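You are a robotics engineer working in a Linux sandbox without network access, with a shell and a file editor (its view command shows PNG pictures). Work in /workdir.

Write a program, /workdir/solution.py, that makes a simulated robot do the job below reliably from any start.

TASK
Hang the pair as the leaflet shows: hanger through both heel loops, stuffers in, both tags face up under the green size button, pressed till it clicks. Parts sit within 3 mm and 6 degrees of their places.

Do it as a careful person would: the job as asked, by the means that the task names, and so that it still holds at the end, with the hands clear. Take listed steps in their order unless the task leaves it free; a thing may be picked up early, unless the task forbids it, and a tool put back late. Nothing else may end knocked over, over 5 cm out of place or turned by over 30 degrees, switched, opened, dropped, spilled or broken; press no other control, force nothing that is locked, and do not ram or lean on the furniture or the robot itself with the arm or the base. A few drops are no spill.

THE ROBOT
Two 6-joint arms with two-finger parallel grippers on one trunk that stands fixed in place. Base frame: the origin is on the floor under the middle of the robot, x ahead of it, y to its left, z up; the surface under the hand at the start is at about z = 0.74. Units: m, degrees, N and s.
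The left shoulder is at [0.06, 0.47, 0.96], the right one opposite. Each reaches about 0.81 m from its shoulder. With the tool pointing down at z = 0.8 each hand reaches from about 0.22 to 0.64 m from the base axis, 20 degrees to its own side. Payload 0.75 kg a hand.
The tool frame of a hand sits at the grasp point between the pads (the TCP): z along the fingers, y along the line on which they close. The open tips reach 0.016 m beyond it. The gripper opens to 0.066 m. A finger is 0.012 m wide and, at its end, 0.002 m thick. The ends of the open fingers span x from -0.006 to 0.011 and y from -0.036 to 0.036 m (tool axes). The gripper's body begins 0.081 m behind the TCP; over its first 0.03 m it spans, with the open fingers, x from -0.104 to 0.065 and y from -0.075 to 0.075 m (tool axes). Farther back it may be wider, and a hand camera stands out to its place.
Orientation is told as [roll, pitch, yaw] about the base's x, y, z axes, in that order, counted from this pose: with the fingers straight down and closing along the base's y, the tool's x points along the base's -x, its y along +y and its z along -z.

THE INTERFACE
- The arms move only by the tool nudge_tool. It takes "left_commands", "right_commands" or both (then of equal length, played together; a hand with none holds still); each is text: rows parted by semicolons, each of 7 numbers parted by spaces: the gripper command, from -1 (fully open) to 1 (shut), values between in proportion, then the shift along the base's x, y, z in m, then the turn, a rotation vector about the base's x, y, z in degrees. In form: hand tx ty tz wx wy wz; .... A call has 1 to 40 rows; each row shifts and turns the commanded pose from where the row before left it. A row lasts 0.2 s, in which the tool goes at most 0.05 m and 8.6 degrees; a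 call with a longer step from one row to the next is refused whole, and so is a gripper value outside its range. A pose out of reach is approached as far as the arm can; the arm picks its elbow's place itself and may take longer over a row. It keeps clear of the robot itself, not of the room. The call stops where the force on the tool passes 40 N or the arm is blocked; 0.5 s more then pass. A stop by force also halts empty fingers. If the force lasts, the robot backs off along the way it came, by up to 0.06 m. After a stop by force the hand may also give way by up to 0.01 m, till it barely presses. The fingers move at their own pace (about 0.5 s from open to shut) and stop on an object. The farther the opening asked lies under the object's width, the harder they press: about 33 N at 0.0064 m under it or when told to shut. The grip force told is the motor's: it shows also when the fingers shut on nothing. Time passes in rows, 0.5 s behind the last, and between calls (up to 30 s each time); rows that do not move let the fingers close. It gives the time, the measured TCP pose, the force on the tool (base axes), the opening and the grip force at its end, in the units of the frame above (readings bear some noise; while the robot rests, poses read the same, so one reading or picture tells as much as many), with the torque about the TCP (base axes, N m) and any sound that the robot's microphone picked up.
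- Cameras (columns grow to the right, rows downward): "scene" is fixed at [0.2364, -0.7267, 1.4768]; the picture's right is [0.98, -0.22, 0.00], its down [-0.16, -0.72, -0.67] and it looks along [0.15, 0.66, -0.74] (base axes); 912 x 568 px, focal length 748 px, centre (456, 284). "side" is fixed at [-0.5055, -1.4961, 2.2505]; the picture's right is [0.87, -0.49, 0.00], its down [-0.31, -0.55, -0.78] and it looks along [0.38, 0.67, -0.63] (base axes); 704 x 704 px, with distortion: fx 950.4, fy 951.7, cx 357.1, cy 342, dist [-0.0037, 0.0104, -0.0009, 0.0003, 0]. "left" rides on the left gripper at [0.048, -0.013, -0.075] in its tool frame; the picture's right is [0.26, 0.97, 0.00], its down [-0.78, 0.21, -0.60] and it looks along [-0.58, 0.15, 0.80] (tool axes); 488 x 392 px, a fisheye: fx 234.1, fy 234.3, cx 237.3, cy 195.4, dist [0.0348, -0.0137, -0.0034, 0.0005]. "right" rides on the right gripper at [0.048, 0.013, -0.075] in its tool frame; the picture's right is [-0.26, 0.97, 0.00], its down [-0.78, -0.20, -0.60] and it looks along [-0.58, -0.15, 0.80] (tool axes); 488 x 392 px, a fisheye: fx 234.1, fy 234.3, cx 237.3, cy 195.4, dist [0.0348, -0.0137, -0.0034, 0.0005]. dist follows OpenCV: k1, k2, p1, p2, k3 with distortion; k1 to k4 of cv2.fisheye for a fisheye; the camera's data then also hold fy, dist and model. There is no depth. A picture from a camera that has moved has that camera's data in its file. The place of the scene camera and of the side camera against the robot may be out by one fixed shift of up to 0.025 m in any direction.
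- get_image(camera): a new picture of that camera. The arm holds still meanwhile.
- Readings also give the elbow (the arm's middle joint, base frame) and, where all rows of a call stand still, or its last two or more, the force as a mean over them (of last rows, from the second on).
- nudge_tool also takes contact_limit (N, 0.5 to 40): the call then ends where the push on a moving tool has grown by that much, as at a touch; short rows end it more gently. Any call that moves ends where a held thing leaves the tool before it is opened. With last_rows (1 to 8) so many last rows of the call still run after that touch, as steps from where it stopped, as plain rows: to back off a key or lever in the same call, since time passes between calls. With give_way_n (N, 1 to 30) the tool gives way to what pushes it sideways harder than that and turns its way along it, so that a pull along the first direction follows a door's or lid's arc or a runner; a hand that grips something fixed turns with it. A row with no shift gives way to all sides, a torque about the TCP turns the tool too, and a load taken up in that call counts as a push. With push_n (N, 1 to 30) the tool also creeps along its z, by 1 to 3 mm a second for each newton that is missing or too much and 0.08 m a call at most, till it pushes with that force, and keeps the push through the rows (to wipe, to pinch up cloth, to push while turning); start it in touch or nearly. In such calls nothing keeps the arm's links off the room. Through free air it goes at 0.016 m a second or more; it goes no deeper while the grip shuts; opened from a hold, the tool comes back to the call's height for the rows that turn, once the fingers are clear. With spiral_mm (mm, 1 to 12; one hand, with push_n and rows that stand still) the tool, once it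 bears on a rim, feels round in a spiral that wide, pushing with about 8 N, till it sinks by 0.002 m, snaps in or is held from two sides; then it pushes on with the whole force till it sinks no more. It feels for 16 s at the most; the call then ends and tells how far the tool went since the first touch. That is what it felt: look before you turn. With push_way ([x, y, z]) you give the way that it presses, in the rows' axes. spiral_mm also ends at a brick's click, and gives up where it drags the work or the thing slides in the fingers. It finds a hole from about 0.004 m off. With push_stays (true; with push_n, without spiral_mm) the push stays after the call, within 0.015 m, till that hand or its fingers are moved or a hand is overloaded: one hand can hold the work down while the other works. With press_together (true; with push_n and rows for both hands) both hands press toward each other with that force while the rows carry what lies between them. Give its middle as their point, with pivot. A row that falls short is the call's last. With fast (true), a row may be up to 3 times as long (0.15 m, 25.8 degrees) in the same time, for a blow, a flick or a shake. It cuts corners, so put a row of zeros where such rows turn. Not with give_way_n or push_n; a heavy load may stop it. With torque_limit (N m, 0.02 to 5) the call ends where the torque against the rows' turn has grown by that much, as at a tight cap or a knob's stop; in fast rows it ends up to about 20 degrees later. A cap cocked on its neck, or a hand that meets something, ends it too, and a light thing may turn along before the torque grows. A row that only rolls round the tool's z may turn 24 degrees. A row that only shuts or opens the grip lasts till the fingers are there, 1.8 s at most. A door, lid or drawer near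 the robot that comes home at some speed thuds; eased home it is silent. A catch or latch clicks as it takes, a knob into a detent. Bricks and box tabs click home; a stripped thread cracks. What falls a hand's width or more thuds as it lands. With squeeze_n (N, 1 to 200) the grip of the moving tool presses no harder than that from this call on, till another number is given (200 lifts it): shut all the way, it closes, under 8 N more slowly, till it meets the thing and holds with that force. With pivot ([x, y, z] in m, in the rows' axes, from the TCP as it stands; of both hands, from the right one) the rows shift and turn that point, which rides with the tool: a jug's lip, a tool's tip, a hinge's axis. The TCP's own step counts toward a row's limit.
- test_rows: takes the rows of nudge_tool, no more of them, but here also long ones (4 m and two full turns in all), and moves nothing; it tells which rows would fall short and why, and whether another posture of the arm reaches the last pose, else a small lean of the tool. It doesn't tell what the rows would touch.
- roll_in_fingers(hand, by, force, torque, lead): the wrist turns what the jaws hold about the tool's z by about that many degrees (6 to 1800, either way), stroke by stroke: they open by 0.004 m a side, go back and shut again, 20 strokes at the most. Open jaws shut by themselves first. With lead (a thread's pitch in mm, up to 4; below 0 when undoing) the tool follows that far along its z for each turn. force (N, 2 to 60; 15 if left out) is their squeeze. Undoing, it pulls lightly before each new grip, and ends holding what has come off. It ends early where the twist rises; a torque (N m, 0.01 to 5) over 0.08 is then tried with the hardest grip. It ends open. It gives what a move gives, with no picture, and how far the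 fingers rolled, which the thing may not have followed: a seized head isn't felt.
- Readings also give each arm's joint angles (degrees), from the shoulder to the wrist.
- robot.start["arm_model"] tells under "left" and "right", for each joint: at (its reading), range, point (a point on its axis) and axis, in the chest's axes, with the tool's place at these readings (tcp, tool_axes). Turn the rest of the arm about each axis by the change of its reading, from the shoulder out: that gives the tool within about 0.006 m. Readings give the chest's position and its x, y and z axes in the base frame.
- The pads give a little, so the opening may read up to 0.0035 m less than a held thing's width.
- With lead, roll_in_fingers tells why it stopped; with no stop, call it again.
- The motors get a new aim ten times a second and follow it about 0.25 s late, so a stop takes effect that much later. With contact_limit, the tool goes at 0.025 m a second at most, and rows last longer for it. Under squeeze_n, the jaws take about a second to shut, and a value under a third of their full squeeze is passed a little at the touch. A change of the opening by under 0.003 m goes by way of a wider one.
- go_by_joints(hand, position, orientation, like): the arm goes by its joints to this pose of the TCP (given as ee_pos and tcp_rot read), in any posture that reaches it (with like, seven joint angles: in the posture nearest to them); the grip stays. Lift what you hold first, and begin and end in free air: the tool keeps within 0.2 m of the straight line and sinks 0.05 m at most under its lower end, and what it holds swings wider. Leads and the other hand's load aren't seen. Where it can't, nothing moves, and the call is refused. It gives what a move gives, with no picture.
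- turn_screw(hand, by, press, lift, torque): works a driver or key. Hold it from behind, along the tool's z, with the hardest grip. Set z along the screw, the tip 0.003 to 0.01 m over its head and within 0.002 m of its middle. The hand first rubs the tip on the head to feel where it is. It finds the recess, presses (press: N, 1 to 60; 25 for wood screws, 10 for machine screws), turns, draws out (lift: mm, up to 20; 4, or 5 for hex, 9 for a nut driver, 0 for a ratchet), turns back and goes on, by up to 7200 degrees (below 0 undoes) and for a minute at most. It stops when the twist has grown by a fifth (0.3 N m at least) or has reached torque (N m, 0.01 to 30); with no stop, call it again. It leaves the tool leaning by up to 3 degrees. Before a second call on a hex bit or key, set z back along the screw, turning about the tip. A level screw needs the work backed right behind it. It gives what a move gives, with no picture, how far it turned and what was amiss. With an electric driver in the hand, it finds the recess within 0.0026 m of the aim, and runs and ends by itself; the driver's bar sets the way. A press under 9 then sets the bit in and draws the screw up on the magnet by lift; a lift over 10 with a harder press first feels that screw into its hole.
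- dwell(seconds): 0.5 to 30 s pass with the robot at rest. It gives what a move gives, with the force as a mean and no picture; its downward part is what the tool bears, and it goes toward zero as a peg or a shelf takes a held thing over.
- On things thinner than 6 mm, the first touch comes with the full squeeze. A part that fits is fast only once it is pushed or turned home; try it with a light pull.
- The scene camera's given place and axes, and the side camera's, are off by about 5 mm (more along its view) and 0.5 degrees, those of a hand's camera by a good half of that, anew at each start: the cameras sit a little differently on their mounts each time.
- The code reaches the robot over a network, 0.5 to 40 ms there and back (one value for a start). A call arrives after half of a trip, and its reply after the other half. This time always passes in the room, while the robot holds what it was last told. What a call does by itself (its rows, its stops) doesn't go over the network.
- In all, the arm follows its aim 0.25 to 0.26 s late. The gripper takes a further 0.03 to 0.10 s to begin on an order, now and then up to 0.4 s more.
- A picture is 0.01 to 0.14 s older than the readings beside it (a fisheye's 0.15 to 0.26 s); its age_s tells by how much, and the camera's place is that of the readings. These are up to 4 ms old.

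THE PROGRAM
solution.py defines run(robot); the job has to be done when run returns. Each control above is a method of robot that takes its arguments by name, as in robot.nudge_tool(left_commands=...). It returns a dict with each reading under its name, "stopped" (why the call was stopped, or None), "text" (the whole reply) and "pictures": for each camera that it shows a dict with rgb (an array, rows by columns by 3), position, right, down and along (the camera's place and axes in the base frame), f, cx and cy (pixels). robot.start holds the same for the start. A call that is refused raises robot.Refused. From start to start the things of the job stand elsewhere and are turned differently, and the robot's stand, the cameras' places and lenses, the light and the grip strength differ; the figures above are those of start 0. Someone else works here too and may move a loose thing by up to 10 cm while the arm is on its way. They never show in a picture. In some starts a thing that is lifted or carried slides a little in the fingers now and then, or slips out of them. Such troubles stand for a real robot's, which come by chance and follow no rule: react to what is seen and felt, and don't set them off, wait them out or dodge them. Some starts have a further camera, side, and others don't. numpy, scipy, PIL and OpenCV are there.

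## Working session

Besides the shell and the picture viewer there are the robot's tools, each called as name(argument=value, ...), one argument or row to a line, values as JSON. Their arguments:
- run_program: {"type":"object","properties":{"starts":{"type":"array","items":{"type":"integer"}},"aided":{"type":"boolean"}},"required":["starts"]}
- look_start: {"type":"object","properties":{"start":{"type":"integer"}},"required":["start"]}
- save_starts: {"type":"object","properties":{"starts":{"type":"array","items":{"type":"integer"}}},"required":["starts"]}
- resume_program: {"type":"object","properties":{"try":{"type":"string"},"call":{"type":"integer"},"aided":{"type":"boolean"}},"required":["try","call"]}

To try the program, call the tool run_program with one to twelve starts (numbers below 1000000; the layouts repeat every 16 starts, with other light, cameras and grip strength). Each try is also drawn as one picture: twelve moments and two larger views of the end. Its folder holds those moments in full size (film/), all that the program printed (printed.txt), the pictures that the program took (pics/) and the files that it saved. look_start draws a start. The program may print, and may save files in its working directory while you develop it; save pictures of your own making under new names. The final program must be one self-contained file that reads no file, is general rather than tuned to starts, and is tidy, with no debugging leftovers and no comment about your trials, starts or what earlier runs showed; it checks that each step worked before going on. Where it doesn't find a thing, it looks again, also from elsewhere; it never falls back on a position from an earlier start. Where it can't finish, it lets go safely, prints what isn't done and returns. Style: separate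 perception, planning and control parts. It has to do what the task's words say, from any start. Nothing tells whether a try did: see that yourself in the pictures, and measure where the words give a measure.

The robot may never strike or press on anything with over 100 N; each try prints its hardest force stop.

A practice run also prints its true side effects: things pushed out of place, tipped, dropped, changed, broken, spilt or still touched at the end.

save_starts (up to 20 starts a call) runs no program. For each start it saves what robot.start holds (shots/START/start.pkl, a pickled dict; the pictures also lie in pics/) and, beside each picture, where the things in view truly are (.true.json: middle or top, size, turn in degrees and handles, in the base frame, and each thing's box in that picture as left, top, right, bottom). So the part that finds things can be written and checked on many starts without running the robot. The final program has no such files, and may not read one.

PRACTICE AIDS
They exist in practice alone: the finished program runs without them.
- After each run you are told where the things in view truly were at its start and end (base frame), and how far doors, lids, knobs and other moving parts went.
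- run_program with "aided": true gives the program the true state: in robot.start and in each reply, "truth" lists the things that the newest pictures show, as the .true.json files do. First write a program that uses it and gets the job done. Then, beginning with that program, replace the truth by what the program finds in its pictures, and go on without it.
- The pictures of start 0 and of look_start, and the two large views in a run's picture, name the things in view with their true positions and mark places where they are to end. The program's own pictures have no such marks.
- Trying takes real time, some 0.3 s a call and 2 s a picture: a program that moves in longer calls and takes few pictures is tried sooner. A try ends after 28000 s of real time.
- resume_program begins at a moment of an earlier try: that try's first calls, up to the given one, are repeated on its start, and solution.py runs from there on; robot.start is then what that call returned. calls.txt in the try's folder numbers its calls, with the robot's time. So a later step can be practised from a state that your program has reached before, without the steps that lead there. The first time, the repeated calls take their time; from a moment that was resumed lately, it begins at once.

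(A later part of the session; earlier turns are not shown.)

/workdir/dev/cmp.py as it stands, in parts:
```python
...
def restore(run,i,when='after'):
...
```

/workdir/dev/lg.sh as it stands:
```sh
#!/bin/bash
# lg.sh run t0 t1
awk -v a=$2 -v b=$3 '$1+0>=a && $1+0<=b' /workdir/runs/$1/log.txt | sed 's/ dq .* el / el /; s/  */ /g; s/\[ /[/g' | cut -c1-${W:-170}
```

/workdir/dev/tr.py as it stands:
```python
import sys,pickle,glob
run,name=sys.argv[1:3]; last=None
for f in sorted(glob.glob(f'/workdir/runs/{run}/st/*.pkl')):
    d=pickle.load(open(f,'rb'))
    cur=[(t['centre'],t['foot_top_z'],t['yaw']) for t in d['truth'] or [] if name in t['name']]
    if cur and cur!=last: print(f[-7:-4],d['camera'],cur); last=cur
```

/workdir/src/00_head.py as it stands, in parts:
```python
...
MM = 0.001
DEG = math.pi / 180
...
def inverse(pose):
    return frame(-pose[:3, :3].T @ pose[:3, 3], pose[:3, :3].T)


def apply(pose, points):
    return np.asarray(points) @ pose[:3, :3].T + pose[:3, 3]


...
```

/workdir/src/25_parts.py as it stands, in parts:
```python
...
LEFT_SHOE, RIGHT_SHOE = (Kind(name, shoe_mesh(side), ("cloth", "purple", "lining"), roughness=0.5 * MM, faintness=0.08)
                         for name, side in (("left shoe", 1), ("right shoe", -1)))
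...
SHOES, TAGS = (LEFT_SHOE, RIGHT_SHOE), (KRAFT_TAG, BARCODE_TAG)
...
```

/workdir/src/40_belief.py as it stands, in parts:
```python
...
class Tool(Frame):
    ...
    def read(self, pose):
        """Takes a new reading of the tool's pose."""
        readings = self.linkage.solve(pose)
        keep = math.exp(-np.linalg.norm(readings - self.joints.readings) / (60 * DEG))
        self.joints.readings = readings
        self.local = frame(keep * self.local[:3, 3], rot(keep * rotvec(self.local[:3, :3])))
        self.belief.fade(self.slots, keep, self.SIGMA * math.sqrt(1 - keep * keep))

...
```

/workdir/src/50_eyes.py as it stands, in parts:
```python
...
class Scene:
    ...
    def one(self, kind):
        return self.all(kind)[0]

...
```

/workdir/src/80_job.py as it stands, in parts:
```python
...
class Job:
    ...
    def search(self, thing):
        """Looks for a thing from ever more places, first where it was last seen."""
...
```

```bash
cd /workdir/dev && cat > qs.py <<'EOF'
import sys,re,glob,numpy as np
np.set_printoptions(suppress=True,linewidth=200,precision=2)
def rd(run):
    out=[]
    for l in open(f'/workdir/runs/{run}/log.txt'):
        m=re.search(r'mv (\w) n(\d+) ([\d.]+)mm err \[(.*?)\] \[(.*?)\] dq \[(.*?)\] qe \[(.*?)\].* el (\d+)',l)
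        if m: out.append((m[1],int(m[2]),float(m[3]),np.array(m[4].split(),float),np.array(m[6].split(),float),np.array(m[7].split(),float),int(m[8])))
        else: out.append(None)
    return out
if __name__=='__main__':
  A=[]
  for run in sys.argv[1:]:
    R=rd(run); M=[r for r in R if r and r[0]=='r' and r[1]==1]
    dq=np.array([r[4] for r in M]); qe=np.array([r[5] for r in M])
    print(run,len(M),'undershoot',np.array([np.mean(-(np.sign(dq[:,j])*qe[:,j])[np.abs(dq[:,j])>.03]) for j in range(6)]),'sd',qe.std(0))
    A+= [(a,b) for a,b in zip(R,R[1:]) if a and b and b[1]==1]
  dq=np.array([b[4] for a,b in A]); qe=np.array([b[5] for a,b in A]); pq=np.array([a[5] for a,b in A]); pd=np.array([a[4] for a,b in A]); pn=np.array([a[1] for a,b in A])
  for j in range(6):
    print('joint',j)
    for lo,hi in ((0,.02),(.02,.05),(.05,.1),(.1,.15),(.15,.25),(.25,.5),(.5,9)):
      for same in (1,0):
        k=(np.abs(dq[:,j])>=lo)&(np.abs(dq[:,j])<hi)&((pd[:,j]*dq[:,j]>0)==same)&(pn==1)
        u=-(np.sign(dq[k,j]+1e-9)*qe[k,j])
        if k.sum()>3: print('   %.2f-%.2f'%(lo,hi),'again' if same else 'back ',k.sum(),'under %.2f sd %.2f'%(u.mean(),u.std()),end='')
      print()
EOF
python qs.py $(cd ../runs; ls -d 02[0-3]_*)
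```

```text
020_start15 243 undershoot [0.1  0.14 0.06 0.1  0.02 0.22] sd [0.17 0.23 0.33 0.52 0.37 0.72]
020_start2 44 undershoot [0.06 0.13  nan 0.03 0.04 0.02] sd [0.08 0.11 0.18 0.17 0.17 0.25]
020_start5 40 undershoot [0.09 0.04  nan 0.02 0.   0.01] sd [0.09 0.1  0.15 0.22 0.21 0.26]
020_start8 21 undershoot [ 0.04  0.15   nan  0.05 -0.01  0.  ] sd [0.08 0.12 0.14 0.12 0.22 0.2 ]
021_start0 35 undershoot [ 0.06  0.06  0.06 -0.01 -0.02 -0.02] sd [0.07 0.11 0.11 0.11 0.16 0.16]
021_start15 121 undershoot [ 0.09  0.05  0.05  0.02 -0.01  0.04] sd [0.1  0.13 0.24 0.19 0.27 0.24]
021_start3 52 undershoot [ 0.07  0.03 -0.04 -0.01  0.02  0.07] sd [0.08 0.09 0.14 0.14 0.19 0.18]
021_start4 48 undershoot [0.07 0.11 0.32 0.02 0.09 0.1 ] sd [0.12 0.1  0.12 0.11 0.19 0.22]
022_start10 50 undershoot [0.08 0.1  0.24 0.07 0.01 0.05] sd [0.1  0.08 0.14 0.17 0.2  0.18]
022_start11 51 undershoot [ 0.08  0.16  0.33 -0.01  0.04  0.04] sd [0.09 0.14 0.13 0.11 0.18 0.17]
022_start7 11 undershoot [0.08 0.16 0.27 0.04 0.02 0.01] sd [0.07 0.1  0.12 0.14 0.16 0.17]
022_start9 51 undershoot [ 0.04  0.09  0.   -0.02  0.06 -0.05] sd [0.06 0.12 0.15 0.14 0.19 0.2 ]
023_start12 75 undershoot [0.08 0.09 0.1  0.01 0.02 0.06] sd [0.09 0.11 0.1  0.12 0.15 0.2 ]
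023_start13 45 undershoot [ 0.06  0.07 -0.1  -0.    0.03 -0.01] sd [0.08 0.09 0.14 0.18 0.16 0.23]
023_start14 57 undershoot [ 0.05  0.12 -0.03 -0.03  0.05 -0.01] sd [0.07 0.14 0.17 0.19 0.2  0.22]
joint 0
   0.00-0.02 again 21 under -0.00 sd 0.03   0.00-0.02 back  40 under 0.00 sd 0.02
   0.02-0.05 again 75 under 0.01 sd 0.03   0.02-0.05 back  47 under 0.01 sd 0.04
   0.05-0.10 again 125 under 0.04 sd 0.05   0.05-0.10 back  40 under 0.03 sd 0.05
   0.10-0.15 again 90 under 0.08 sd 0.05   0.10-0.15 back  18 under 0.06 sd 0.08
   0.15-0.25 again 93 under 0.11 sd 0.07   0.15-0.25 back  30 under 0.08 sd 0.08
   0.25-0.50 again 32 under 0.13 sd 0.09   0.25-0.50 back  29 under 0.10 sd 0.07
   0.50-9.00 again 10 under 0.48 sd 0.33
joint 1
   0.00-0.02 back  416 under 0.01 sd 0.04


   0.10-0.15 again 7 under -0.02 sd 0.15   0.10-0.15 back  12 under 0.07 sd 0.11
   0.15-0.25 again 69 under 0.06 sd 0.17   0.15-0.25 back  48 under 0.03 sd 0.17
   0.25-0.50 again 55 under 0.15 sd 0.20   0.25-0.50 back  27 under 0.06 sd 0.20
   0.50-9.00 again 13 under 0.44 sd 0.28   0.50-9.00 back  4 under 0.17 sd 0.19
joint 2
   0.00-0.02 back  648 under 0.01 sd 0.20






joint 3
   0.00-0.02 again 16 under -0.05 sd 0.12   0.00-0.02 back  18 under -0.00 sd 0.17
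   0.02-0.05 again 23 under -0.02 sd 0.13   0.02-0.05 back  38 under -0.00 sd 0.18
   0.05-0.10 again 53 under 0.02 sd 0.23   0.05-0.10 back  44 under 0.01 sd 0.13
   0.10-0.15 again 35 under -0.01 sd 0.13   0.10-0.15 back  40 under 0.05 sd 0.11
   0.15-0.25 again 64 under 0.02 sd 0.17   0.15-0.25 back  62 under -0.00 sd 0.16
   0.25-0.50 again 76 under 0.05 sd 0.19   0.25-0.50 back  50 under -0.03 sd 0.17
   0.50-9.00 again 53 under 0.29 sd 0.69   0.50-9.00 back  80 under 0.08 sd 0.30
joint 4
   0.00-0.02 again 9 under -0.06 sd 0.22   0.00-0.02 back  24 under -0.03 sd 0.19
   0.02-0.05 again 52 under 0.01 sd 0.34   0.02-0.05 back  35 under -0.01 sd 0.24
   0.05-0.10 again 56 under 0.04 sd 0.18   0.05-0.10 back  57 under -0.06 sd 0.20
   0.10-0.15 again 57 under 0.02 sd 0.23   0.10-0.15 back  45 under 0.01 sd 0.25
   0.15-0.25 again 98 under 0.06 sd 0.19   0.15-0.25 back  72 under -0.00 sd 0.21
   0.25-0.50 again 72 under 0.03 sd 0.24   0.25-0.50 back  62 under 0.04 sd 0.26
   0.50-9.00 again 9 under 0.23 sd 0.40   0.50-9.00 back  4 under -0.34 sd 0.79
joint 5
   0.00-0.02 again 6 under 0.11 sd 0.11   0.00-0.02 back  20 under 0.06 sd 0.20
   0.02-0.05 again 18 under 0.05 sd 0.23   0.02-0.05 back  38 under -0.03 sd 0.19
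   0.05-0.10 again 34 under -0.02 sd 0.13   0.05-0.10 back  38 under -0.02 sd 0.21
   0.10-0.15 again 39 under -0.05 sd 0.20   0.10-0.15 back  29 under 0.04 sd 0.23
   0.15-0.25 again 73 under 0.04 sd 0.18   0.15-0.25 back  66 under 0.06 sd 0.19
   0.25-0.50 again 89 under 0.15 sd 0.24   0.25-0.50 back  55 under 0.03 sd 0.25
   0.50-9.00 again 66 under 0.52 sd 0.91   0.50-9.00 back  81 under 0.06 sd 0.34
numpy/_core/fromnumeric.py:3860: RuntimeWarning: Mean of empty slice.
  return _methods._mean(a, axis=axis, dtype=dtype,
numpy/_core/_methods.py:144: RuntimeWarning: invalid value encountered in scalar divide
  ret = ret.dtype.type(ret / rcount)
```

```bash
cd /workdir/dev && cat > qs2.py <<'EOF'
from qs import *
A=[r for run in sys.argv[1:] for r in rd(run) if r and r[6]>50]
dq=np.array([b[4] for b in A]); qe=np.array([b[5] for b in A]); n=np.array([b[1] for b in A])
for j in range(6):
    print('joint',j)
    for nlo,nhi in ((1,2),(2,5),(5,12),(12,99)):
      for lo,hi in ((.03,.1),(.1,.2),(.2,.5),(.5,2),(2,99)):
        k=(np.abs(dq[:,j])>=lo)&(np.abs(dq[:,j])<hi)&(n>=nlo)&(n<nhi)&(np.abs(qe[:,j])<.8)
        u=-(np.sign(dq[k,j]+1e-9)*qe[k,j])
        print(' | n%2d %.2f %3d'%(nlo,lo,k.sum()),'%5.2f %.2f'%(u.mean(),u.std()) if k.sum()>3 else '          ',end='')
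      print()
EOF
python qs2.py $(cd ../runs; ls -d 02[1-3]_*)
```

```text
joint 0
 | n 1 0.03 269  0.03 0.05 | n 1 0.10 233  0.08 0.07 | n 1 0.20 132  0.10 0.08 | n 1 0.50  51  0.11 0.08 | n 1 2.00   1           
 | n 2 0.03  73  0.03 0.07 | n 2 0.10  62  0.07 0.06 | n 2 0.20  33  0.05 0.07 | n 2 0.50  55  0.06 0.07 | n 2 2.00   2           
 | n 5 0.03  61  0.02 0.06 | n 5 0.10  66  0.04 0.06 | n 5 0.20  54  0.04 0.09 | n 5 0.50  16  0.04 0.10 | n 5 2.00  14  0.08 0.09
 | n12 0.03   0            | n12 0.10   1            | n12 0.20   2            | n12 0.50   9  0.03 0.11 | n12 2.00 257  0.05 0.14
joint 1
 | n 1 0.03   0            | n 1 0.10  79  0.03 0.15 | n 1 0.20 124  0.11 0.15 | n 1 0.50  65  0.12 0.15 | n 1 2.00   4  0.23 0.11
 | n 2 0.03   0            | n 2 0.10   1            | n 2 0.20   4  0.04 0.21 | n 2 0.50 168  0.01 0.18 | n 2 2.00 278  0.02 0.18
 | n 5 0.03   0            | n 5 0.10   0            | n 5 0.20   1            | n 5 0.50   8 -0.18 0.15 | n 5 2.00 254 -0.02 0.17
 | n12 0.03   0            | n12 0.10   0            | n12 0.20   0            | n12 0.50   8  0.02 0.13 | n12 2.00 261  0.01 0.20
joint 2
 | n 1 0.03   0            | n 1 0.10   0            | n 1 0.20   0            | n 1 0.50   4  0.09 0.12 | n 1 2.00  38  0.10 0.28
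 | n 2 0.03  13 -0.05 0.11 | n 2 0.10  37 -0.06 0.17 | n 2 0.20  97 -0.04 0.21 | n 2 0.50 240  0.02 0.23 | n 2 2.00  58 -0.01 0.25
 | n 5 0.03   5  0.17 0.18 | n 5 0.10   4 -0.00 0.08 | n 5 0.20  19 -0.00 0.20 | n 5 0.50 116 -0.03 0.22 | n 5 2.00 118  0.04 0.22
 | n12 0.03   0            | n12 0.10   1            | n12 0.20   0            | n12 0.50   7  0.02 0.18 | n12 2.00 258  0.06 0.24
joint 3
 | n 1 0.03 152 -0.00 0.15 | n 1 0.10 165 -0.00 0.15 | n 1 0.20 217  0.02 0.18 | n 1 0.50 153  0.01 0.22 | n 1 2.00  45  0.01 0.18
 | n 2 0.03  46 -0.02 0.10 | n 2 0.10  58 -0.01 0.10 | n 2 0.20 101  0.01 0.14 | n 2 0.50 154  0.01 0.19 | n 2 2.00  66  0.02 0.27
 | n 5 0.03  17 -0.01 0.16 | n 5 0.10  12  0.05 0.08 | n 5 0.20  40  0.03 0.11 | n 5 0.50 115  0.01 0.15 | n 5 2.00  73  0.06 0.22
 | n12 0.03  10 -0.05 0.10 | n12 0.10   6  0.00 0.12 | n12 0.20  10 -0.06 0.13 | n12 0.50  15  0.04 0.10 | n12 2.00 223  0.02 0.18
joint 4
 | n 1 0.03 166 -0.02 0.21 | n 1 0.10 188  0.01 0.18 | n 1 0.20 297  0.02 0.20 | n 1 0.50  50  0.03 0.21 | n 1 2.00  37  0.07 0.23
 | n 2 0.03   1            | n 2 0.10   3            | n 2 0.20   4 -0.06 0.10 | n 2 0.50  98  0.10 0.16 | n 2 2.00 345  0.09 0.19
 | n 5 0.03   0            | n 5 0.10   0            | n 5 0.20   0            | n 5 0.50   5  0.14 0.11 | n 5 2.00 258  0.06 0.20
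 | n12 0.03   1            | n12 0.10   1            | n12 0.20   0            | n12 0.50  12 -0.11 0.16 | n12 2.00 255  0.03 0.22
joint 5
 | n 1 0.03 120 -0.01 0.19 | n 1 0.10 163  0.03 0.20 | n 1 0.20 258  0.05 0.19 | n 1 0.50 167  0.03 0.28 | n 1 2.00  49  0.03 0.23
 | n 2 0.03  26  0.01 0.14 | n 2 0.10  30 -0.05 0.22 | n 2 0.20  90 -0.00 0.18 | n 2 0.50 196  0.04 0.22 | n 2 2.00  92  0.04 0.30
 | n 5 0.03   5  0.00 0.10 | n 5 0.10   8 -0.06 0.13 | n 5 0.20  27  0.08 0.20 | n 5 0.50  90 -0.02 0.19 | n 5 2.00 129  0.06 0.24
 | n12 0.03   0            | n12 0.10   0            | n12 0.20   1            | n12 0.50   2            | n12 2.00 265  0.05 0.23
```

```bash
cd /workdir/dev && cat > sp2.py <<'EOF'
import sys; runs=sys.argv[1:]; sys.argv=sys.argv[:1]
from cmp import *
import re
rows=[]
for run in runs:
    L=open(f'/workdir/runs/{run}/log.txt').read().split('\n'); pic=0; final=False
    for l in L:
        m=re.search(r'pic (\d+) call',l)
        if m: pic=int(m[1])
        if 'CARRY' in l: final='stuffer' in l and 'final' in l
        if 'PLACED' in l and final:
            sc,d,_=restore(run,pic); t=sc.things[d['watched'][0]]; sh=t.parent
            if sh is None or sh.kind not in SHOES: continue
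            side=1 if sh.kind is LEFT_SHOE else -1
            sb,_,_=restore(run,pic-1); tb=sb.things[d['watched'][0]]; shb=sb.one(sh.kind); B=inverse(shb.pose)@tb.pose
            P=t.local; x=min([x for x in d['truth'] if 'stuffer' in x['name']],key=lambda x:np.linalg.norm(np.array(x['centre'])-t.middle))
            f=lambda P:np.r_[(P[:3,3]*(1,side,1))/MM-(47,0,0),P[:2,2]*(1,side)/DEG]
            rows.append((f(P)[1],'%s %3d side %2d before %s after %s mid %s true tilt %d z %s'%(run,pic,side,np.round(f(B),1),np.round(f(P),1),np.round((apply(P,[0,0,.032])[:2]*(1,side))/MM-(47.25,0),1),x['tilt'],x['foot_top_z'])))
for _,r in sorted(rows): print(r)
EOF
python sp2.py $(cd ../runs; ls -d 02[0-3]_*)
```

```text
023_start12  91 side -1 before [-0.5 -1.4 26.   1.6  2.6] after [-0.4 -1.7 23.5  1.6 -0.2] mid [ 0.2 -1.8] true tilt 2 z [0.762, 0.828]
022_start7  76 side -1 before [-0.2 -0.7 26.7  0.8  0.5] after [ 0.9 -1.2 23.8  0.1  2.6] mid [0.7 0.2] true tilt 3 z [0.762, 0.828]
020_start5 107 side  1 before [ 1.2 -0.5 25.7  0.2  0.5] after [ 1.2 -1.2 22.8  0.9 -0.9] mid [ 1.5 -1.7] true tilt 2 z [0.762, 0.828]
020_start8  72 side -1 before [ 0.1 -0.9 24.9  0.4 -0.5] after [ 0.2 -1.1 22.7  1.  -1.3] mid [ 0.5 -1.9] true tilt 2 z [0.762, 0.828]
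023_start12  83 side -1 before [-0.2 -1.  26.9  1.8  2.2] after [-0.2 -0.9 23.4  1.6 -1.2] mid [ 0.4 -1.6] true tilt 2 z [0.762, 0.828]
021_start15 104 side  1 before [ 0.7 -0.7 25.  -0.4  0.1] after [ 0.8 -0.8 23.6  1.3  2.1] mid [1.3 0.3] true tilt 3 z [0.762, 0.828]
022_start10  92 side -1 before [-0.4 -0.5 25.4  0.2  0.2] after [ 0.1 -0.8 23.4  1.  -1.4] mid [ 0.4 -1.6] true tilt 2 z [0.762, 0.828]
021_start0  76 side  1 before [-0.6 -1.  25.3  0.6  0.5] after [-0.1 -0.6 23.6  1.5  1.9] mid [0.5 0.5] true tilt 3 z [0.762, 0.828]
021_start15  81 side  1 before [ 0.7 -0.5 24.8 -0.   0.3] after [ 0.8 -0.6 23.4  1.2 -1. ] mid [ 1.2 -1.1] true tilt 2 z [0.762, 0.828]
023_start14  82 side -1 before [-0.3 -0.3 25.7  1.6  2.1] after [-0.1 -0.5 23.6  1.9  2.1] mid [0.7 0.7] true tilt 3 z [0.762, 0.828]
022_start11 108 side -1 before [ 0.2 -0.3 26.7  0.6 -0.1] after [ 0.4 -0.5 23.4  1.2 -1.5] mid [ 0.8 -1.3] true tilt 2 z [0.762, 0.828]
023_start13  66 side -1 before [ 0.3 -0.1 25.8  1.8  2.8] after [ 0.8 -0.3 23.5 -0.2  2.3] mid [0.4 1. ] true tilt 3 z [0.762, 0.828]
023_start14  71 side  1 before [ 0.2  0.  26.4  2.1  2.3] after [ 0.6 -0.2 23.5  1.8  2.5] mid [1.4 1.2] true tilt 3 z [0.762, 0.828]
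022_start11  87 side  1 before [-0.1  0.3 26.   1.  -0.4] after [ 4.7 -0.1 23.6  1.3  2.5] mid [5.2 1.3] true tilt 3 z [0.762, 0.828]
021_start4  92 side  1 before [-0.5 -0.3 25.1  0.4  0.6] after [-0.5 -0.1 23.6  1.3  1.9] mid [-0.  1.] true tilt 3 z [0.762, 0.828]
023_start12  70 side  1 before [-0.  -0.1 25.8  1.9  2.7] after [-0.  -0.  23.5  1.9  2.2] mid [0.8 1.2] true tilt 3 z [0.762, 0.828]
022_start7  64 side  1 before [ 0.2 -0.3 25.8  0.2 -0.6] after [ 1.   0.  23.7  0.5  1.5] mid [1.1 0.9] true tilt 3 z [0.762, 0.828]
022_start9  99 side  1 before [-0.3  0.5 24.  -0.1  0.1] after [-0.4  0.  23.5  0.3  2.1] mid [-0.5  1.2] true tilt 3 z [0.762, 0.828]
022_start9  91 side -1 before [ 1.   0.2 26.   0.4  0. ] after [ 0.1  0.1 23.4  1.7  1.4] mid [0.8 0.9] true tilt 3 z [0.762, 0.828]
021_start3  63 side  1 before [ 0.5 -0.3 25.2  0.5  0.4] after [ 0.6  0.2 23.6  1.7  2. ] mid [1.3 1.3] true tilt 3 z [0.762, 0.828]
022_start10  65 side -1 before [ 0.7  0.3 25.7 -0.   0. ] after [ 0.7  0.4 23.7  1.1  1.4] mid [1.  1.1] true tilt 3 z [0.762, 0.828]
023_start12 100 side -1 before [ 0.2  0.7 25.   3.2  0.9] after [-0.2  0.4 23.4  1.9  1.7] mid [0.7 1.3] true tilt 3 z [0.762, 0.828]
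021_start3  84 side -1 before [ 0.2  0.1 25.   0.1 -0.3] after [ 0.1  0.4 23.8  0.9  0.7] mid [0.4 0.8] true tilt 3 z [0.762, 0.828]
021_start0  87 side -1 before [-0.   0.2 25.3  0.2 -0.4] after [ 0.2  0.5 23.6  1.1  1.3] mid [0.5 1.2] true tilt 3 z [0.762, 0.828]
021_start4  72 side  1 before [ 0.4  0.  24.   0.   0.4] after [ 0.8  0.6 23.4  1.3  2. ] mid [1.3 1.7] true tilt 3 z [0.762, 0.828]
020_start2  75 side  1 before [ 1.   0.5 25.7  0.  -0.4] after [ 1.1  0.7 22.9  0.8  1.4] mid [1.3 1.4] true tilt 3 z [0.762, 0.828]
021_start4  84 side -1 before [-0.8  0.6 24.5  0.2 -0.1] after [-0.7  0.7 23.3  1.4  1. ] mid [-0.1  1.2] true tilt 3 z [0.762, 0.828]
022_start11  95 side  1 before [-0.9  0.7 27.   0.6 -0.4] after [ 0.4  0.7 23.7  0.8  2.1] mid [0.6 1.9] true tilt 2 z [0.762, 0.828]
023_start13  52 side  1 before [-0.8  0.3 26.   1.9  2.2] after [-0.9  0.8 23.6  1.5  1.7] mid [-0.3  1.8] true tilt 3 z [0.762, 0.828]
022_start9  68 side  1 before [ 0.5  0.7 25.6 -0.3 -0.1] after [-0.1  1.  23.   1.1  1.5] mid [0.2 1.8] true tilt 3 z [0.762, 0.828]
020_start5 119 side -1 before [ 0.2  0.2 25.1 -0.2 -0.1] after [ 1.4  1.3 22.8  0.2  0.3] mid [1.2 1.4] true tilt 3 z [0.762, 0.828]
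022_start10  53 side  1 before [ 0.   0.7 26.1  0.6  0.2] after [-0.1  1.3 23.7  0.7  0.8] mid [0.  1.7] true tilt 2 z [0.762, 0.828]
020_start8  61 side  1 before [-0.2  1.2 24.8  0.8 -0. ] after [-0.3  1.4 23.   1.5  1.7] mid [0.3 2.4] true tilt 2 z [0.762, 0.828]
020_start2 110 side -1 before [ 1.3  0.9 25.5 -0.5 -0. ] after [ 2.4  1.5 22.8  0.3  0.4] mid [2.3 1.7] true tilt 3 z [0.762, 0.828]
021_start15  95 side -1 before [ 0.5  0.3 25.4  0.4 -0.4] after [ 0.   1.8 23.6  0.6  0.1] mid [0.1 1.8] true tilt 3 z [0.762, 0.828]
```

```bash
cd /workdir && dev/lg.sh 023_start13 322 344 | cut -c1-150; cd dev; python tr.py 023_start13 "pulp stuffer" | tail -18; python cmp.py 023_start13 v 50r 62r 63r 65r
```

```text
 322.3 mv r n1 1.6mm err [-0.3 0.2 -0.4] [0.1 0.2 0.3] el 89 F [4.1, 4.8, -0.4]
 322.3 pic 60 call 162 right 0.3s *stu:0.32/100/1 rig:0.50/189/1 lef:0.46/160/1 han:0.56/212/1 jig:0.37/225/0 res:0.20/21/0! stu:0.62/26/0
 322.3 in hand [-0.2 -0.18 -0.09] [-0.77 1.89 0.51] gap 30.3
 322.3 steered [-0.94 -0.18 -1.08] [-0.33 -0.93 0.04]
 325.4 mv r n8 45.9mm err [-1.1 -0.9 -2.6] [-0.3 0.4 0.2] el 91 F [-0.7, 0.1, -2.7]
 326.5 mv r n1 2.6mm err [0.4 0.8 0.4] [0.2 -0.1 0. ] el 91 F [1.5, 0.5, -2.0]
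 327.6 mv r n1 1.1mm err [0.1 0.8 0.3] [0.2 -0.2 0. ] el 91 F [6.1, 6.4, -1.7]
 327.6 pic 61 call 166 right 0.2s *stu:0.55/55/0 rig:0.43/190/2 lef:0.48/160/1 han:0.59/200/1 jig:0.39/196/1 res:-0.18/10/0! stu:0.68/31/0
 327.6 in hand [-0.27 -0.17 -0.12] [-0.71 2.13 0.47] gap 30.3
 328.9 mv r n1 1.5mm err [0.3 1.2 0.5] [0.1 -0.3 0. ] el 91 F [6.8, 6.0, -1.3]
 330.0 mv r n1 1.3mm err [-0.1 0.6 0.4] [-0. -0.1 0.1] el 91 F [-3.2, -3.1, -2.6]
 330.0 pic 62 call 169 right 0.2s *stu:0.55/55/0 rig:0.44/193/2 lef:0.49/158/1 han:0.61/209/4 jig:0.40/200/2 res:-0.18/10/0! stu:0.69/31/1
 330.0 in hand [-0.3 -0.18 -0.14] [-0.67 2.35 0.44] gap 30.3
 330.0 steered [-0.29 1.14 0.05] [-0.17 -1.21 0.04]
 331.5 mv r n1 7.0mm err [-0.5 -0.6 1.5] [-0.1 0.1 -0.1] el 91 F [-2.9, -2.8, -0.1]
 332.6 mv r n1 1.4mm err [0.3 0.2 0.3] [0.1 -0.3 -0. ] el 91 F [8.7, 9.7, -1.6]
 334.0 mv r n1 0.6mm err [0.6 0.2 -0. ] [0.3 -0.1 -0.2] el 91 F [5.9, 5.1, -2.1]
 335.1 mv r n1 0.7mm err [1.3 -0.8 0.3] [-0. -0.3 0. ] el 91 F [7.0, 8.0, -1.2]
 335.1 pic 63 call 174 right 0.2s *stu:0.58/57/0 rig:0.43/211/2 lef:0.47/168/3 han:0.61/188/1 jig:0.36/179/1 res:-0.18/10/0! stu:0.71/29/0 kra:-0.42/1
 335.1 in hand [-0.28 -0.17 -0.18] [-0.64 2.51 0.42] gap 30.3
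 335.1 brought stuffer 3.5 mm 0.4 0.5 deg [1.45 -0.63 2.96] el 91
 336.4 mv r n1 1.8mm err [1. -0.4 0.1] [0.2 -0. -0.2] el 91 F [5.9, 7.0, -1.4]
 337.5 mv r n1 1.0mm err [0.3 -0. 0.3] [0.1 0. 0.2] el 91 F [-6.3, -5.8, -1.7]
 337.5 pic 64 call 177 right 0.2s *stu:0.57/59/0 rig:0.43/213/9 lef:0.47/162/5 han:0.58/187/8 jig:0.35/185/2 res:-0.17/11/0! stu:0.72/29/1 kra:-0.35/2
 337.5 in hand [-0.28 -0.17 -0.19] [-0.59 2.75 0.4 ] gap 30.3
 337.5 brought stuffer 3.4 mm 0.2 0.7 deg [1.68 0.31 2.97] el 91
 338.9 mv r n1 1.7mm err [1.4 -0.6 0.6] [-0.1 -0.1 -0.1] el 91 F [2.8, 1.7, -2.2]
 340.0 mv r n1 1.5mm err [0.1 -0.5 -0. ] [0.1 0. -0.2] el 91 F [4.2, 5.8, -2.3]
 340.0 pic 65 call 180 right 0.2s *stu:0.52/60/0 rig:0.39/220/3 lef:0.48/166/5 han:0.61/189/3 jig:0.40/199/0 res:-0.18/10/0! stu:0.71/32/1 kra:-0.30/3
 340.0 in hand [-0.27 -0.17 -0.18] [-0.57 2.98 0.4 ] gap 30.3
 340.0 brought stuffer 2.6 mm 0.1 0.7 deg [0.24 -0.06 2.54] el 91
 343.3 mv r n4 29.9mm err [0.5 -0.4 0.1] [0. -0.1 -0.2] el 90 F [3.0, 2.3, -2.0]
 343.3 pic 66 call 183 right 0.2s rig:0.46/260/1 lef:0.46/166/1 han:0.60/231/2 jig:0.47/210/1 res:0.26/14/0! stu:0.72/28/0 *stu:0.53/94/4
 343.3 PLACED stuffer 0.2 mm 0.2 1.6 deg [0.78 0.03 0.2 ]
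 343.3 pic 67 call 184 scene 0.3s res:0.69/215/0 rig:0.52/210/0 lef:0.61/21/0 han:-0.23/6/0! stu:-0.24/5/0! bar:0.66/103/0 kra:0.51/106/0 yel:0.53/18/
 343.3 CARRY kraft tag left final tip [-36. 0. -3.] lean 35c roll 0 cost 5.6 from [390. 143. 762.] -20 to [399. -102. 813.] -90 call 184
048 right [([0.594, -0.326, 0.772], [0.74, 0.804], 7.0), ([0.499, -0.056, 0.85], [0.816, 0.883], 90.0)]
049 right [([0.594, -0.326, 0.772], [0.74, 0.804], 7.0), ([0.498, -0.054, 0.803], [0.77, 0.837], 90.0)]
050 right [([0.594, -0.326, 0.772], [0.74, 0.804], 7.0), ([0.497, -0.053, 0.796], [0.763, 0.829], 90.0)]
051 right [([0.594, -0.326, 0.772], [0.74, 0.804], 7.0), ([0.496, -0.053, 0.796], [0.763, 0.829], 90.0)]
052 right [([0.594, -0.326, 0.772], [0.74, 0.804], 7.0), ([0.496, -0.053, 0.795], [0.762, 0.828], 90.0)]
057 right [([0.593, -0.325, 0.773], [0.74, 0.805], 7.0), ([0.496, -0.053, 0.795], [0.762, 0.828], 90.0)]
058 right [([0.593, -0.325, 0.8], [0.768, 0.832], 7.0), ([0.496, -0.053, 0.795], [0.762, 0.828], 90.0)]
059 right [([0.496, -0.141, 0.872], [0.839, 0.905], -89.0), ([0.496, -0.053, 0.795], [0.762, 0.828], 90.0)]
060 right [([0.498, -0.142, 0.85], [0.817, 0.883], -89.0), ([0.496, -0.053, 0.795], [0.762, 0.828], 90.0)]
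061 right [([0.498, -0.142, 0.804], [0.771, 0.837], -89.0), ([0.496, -0.053, 0.795], [0.762, 0.828], 90.0)]
062 right [([0.498, -0.143, 0.804], [0.771, 0.837], -89.0), ([0.496, -0.053, 0.795], [0.762, 0.828], 90.0)]
063 right [([0.498, -0.145, 0.798], [0.764, 0.831], -89.0), ([0.496, -0.053, 0.795], [0.762, 0.828], 90.0)]
064 right [([0.496, -0.144, 0.797], [0.763, 0.831], -89.0), ([0.496, -0.053, 0.795], [0.762, 0.828], 90.0)]
065 right [([0.495, -0.145, 0.797], [0.763, 0.831], -89.0), ([0.496, -0.053, 0.795], [0.762, 0.828], 90.0)]
066 right [([0.494, -0.144, 0.795], [0.762, 0.828], -89.0), ([0.496, -0.053, 0.795], [0.762, 0.828], 90.0)]
082 right [([0.496, -0.144, 0.799], [0.767, 0.832], -90.0), ([0.496, -0.053, 0.795], [0.762, 0.828], 90.0)]
083 right [([0.497, -0.144, 0.796], [0.763, 0.83], -90.0), ([0.496, -0.053, 0.795], [0.762, 0.828], 90.0)]
084 right [([0.496, -0.144, 0.795], [0.762, 0.828], -90.0), ([0.496, -0.053, 0.795], [0.762, 0.828], 90.0)]
```

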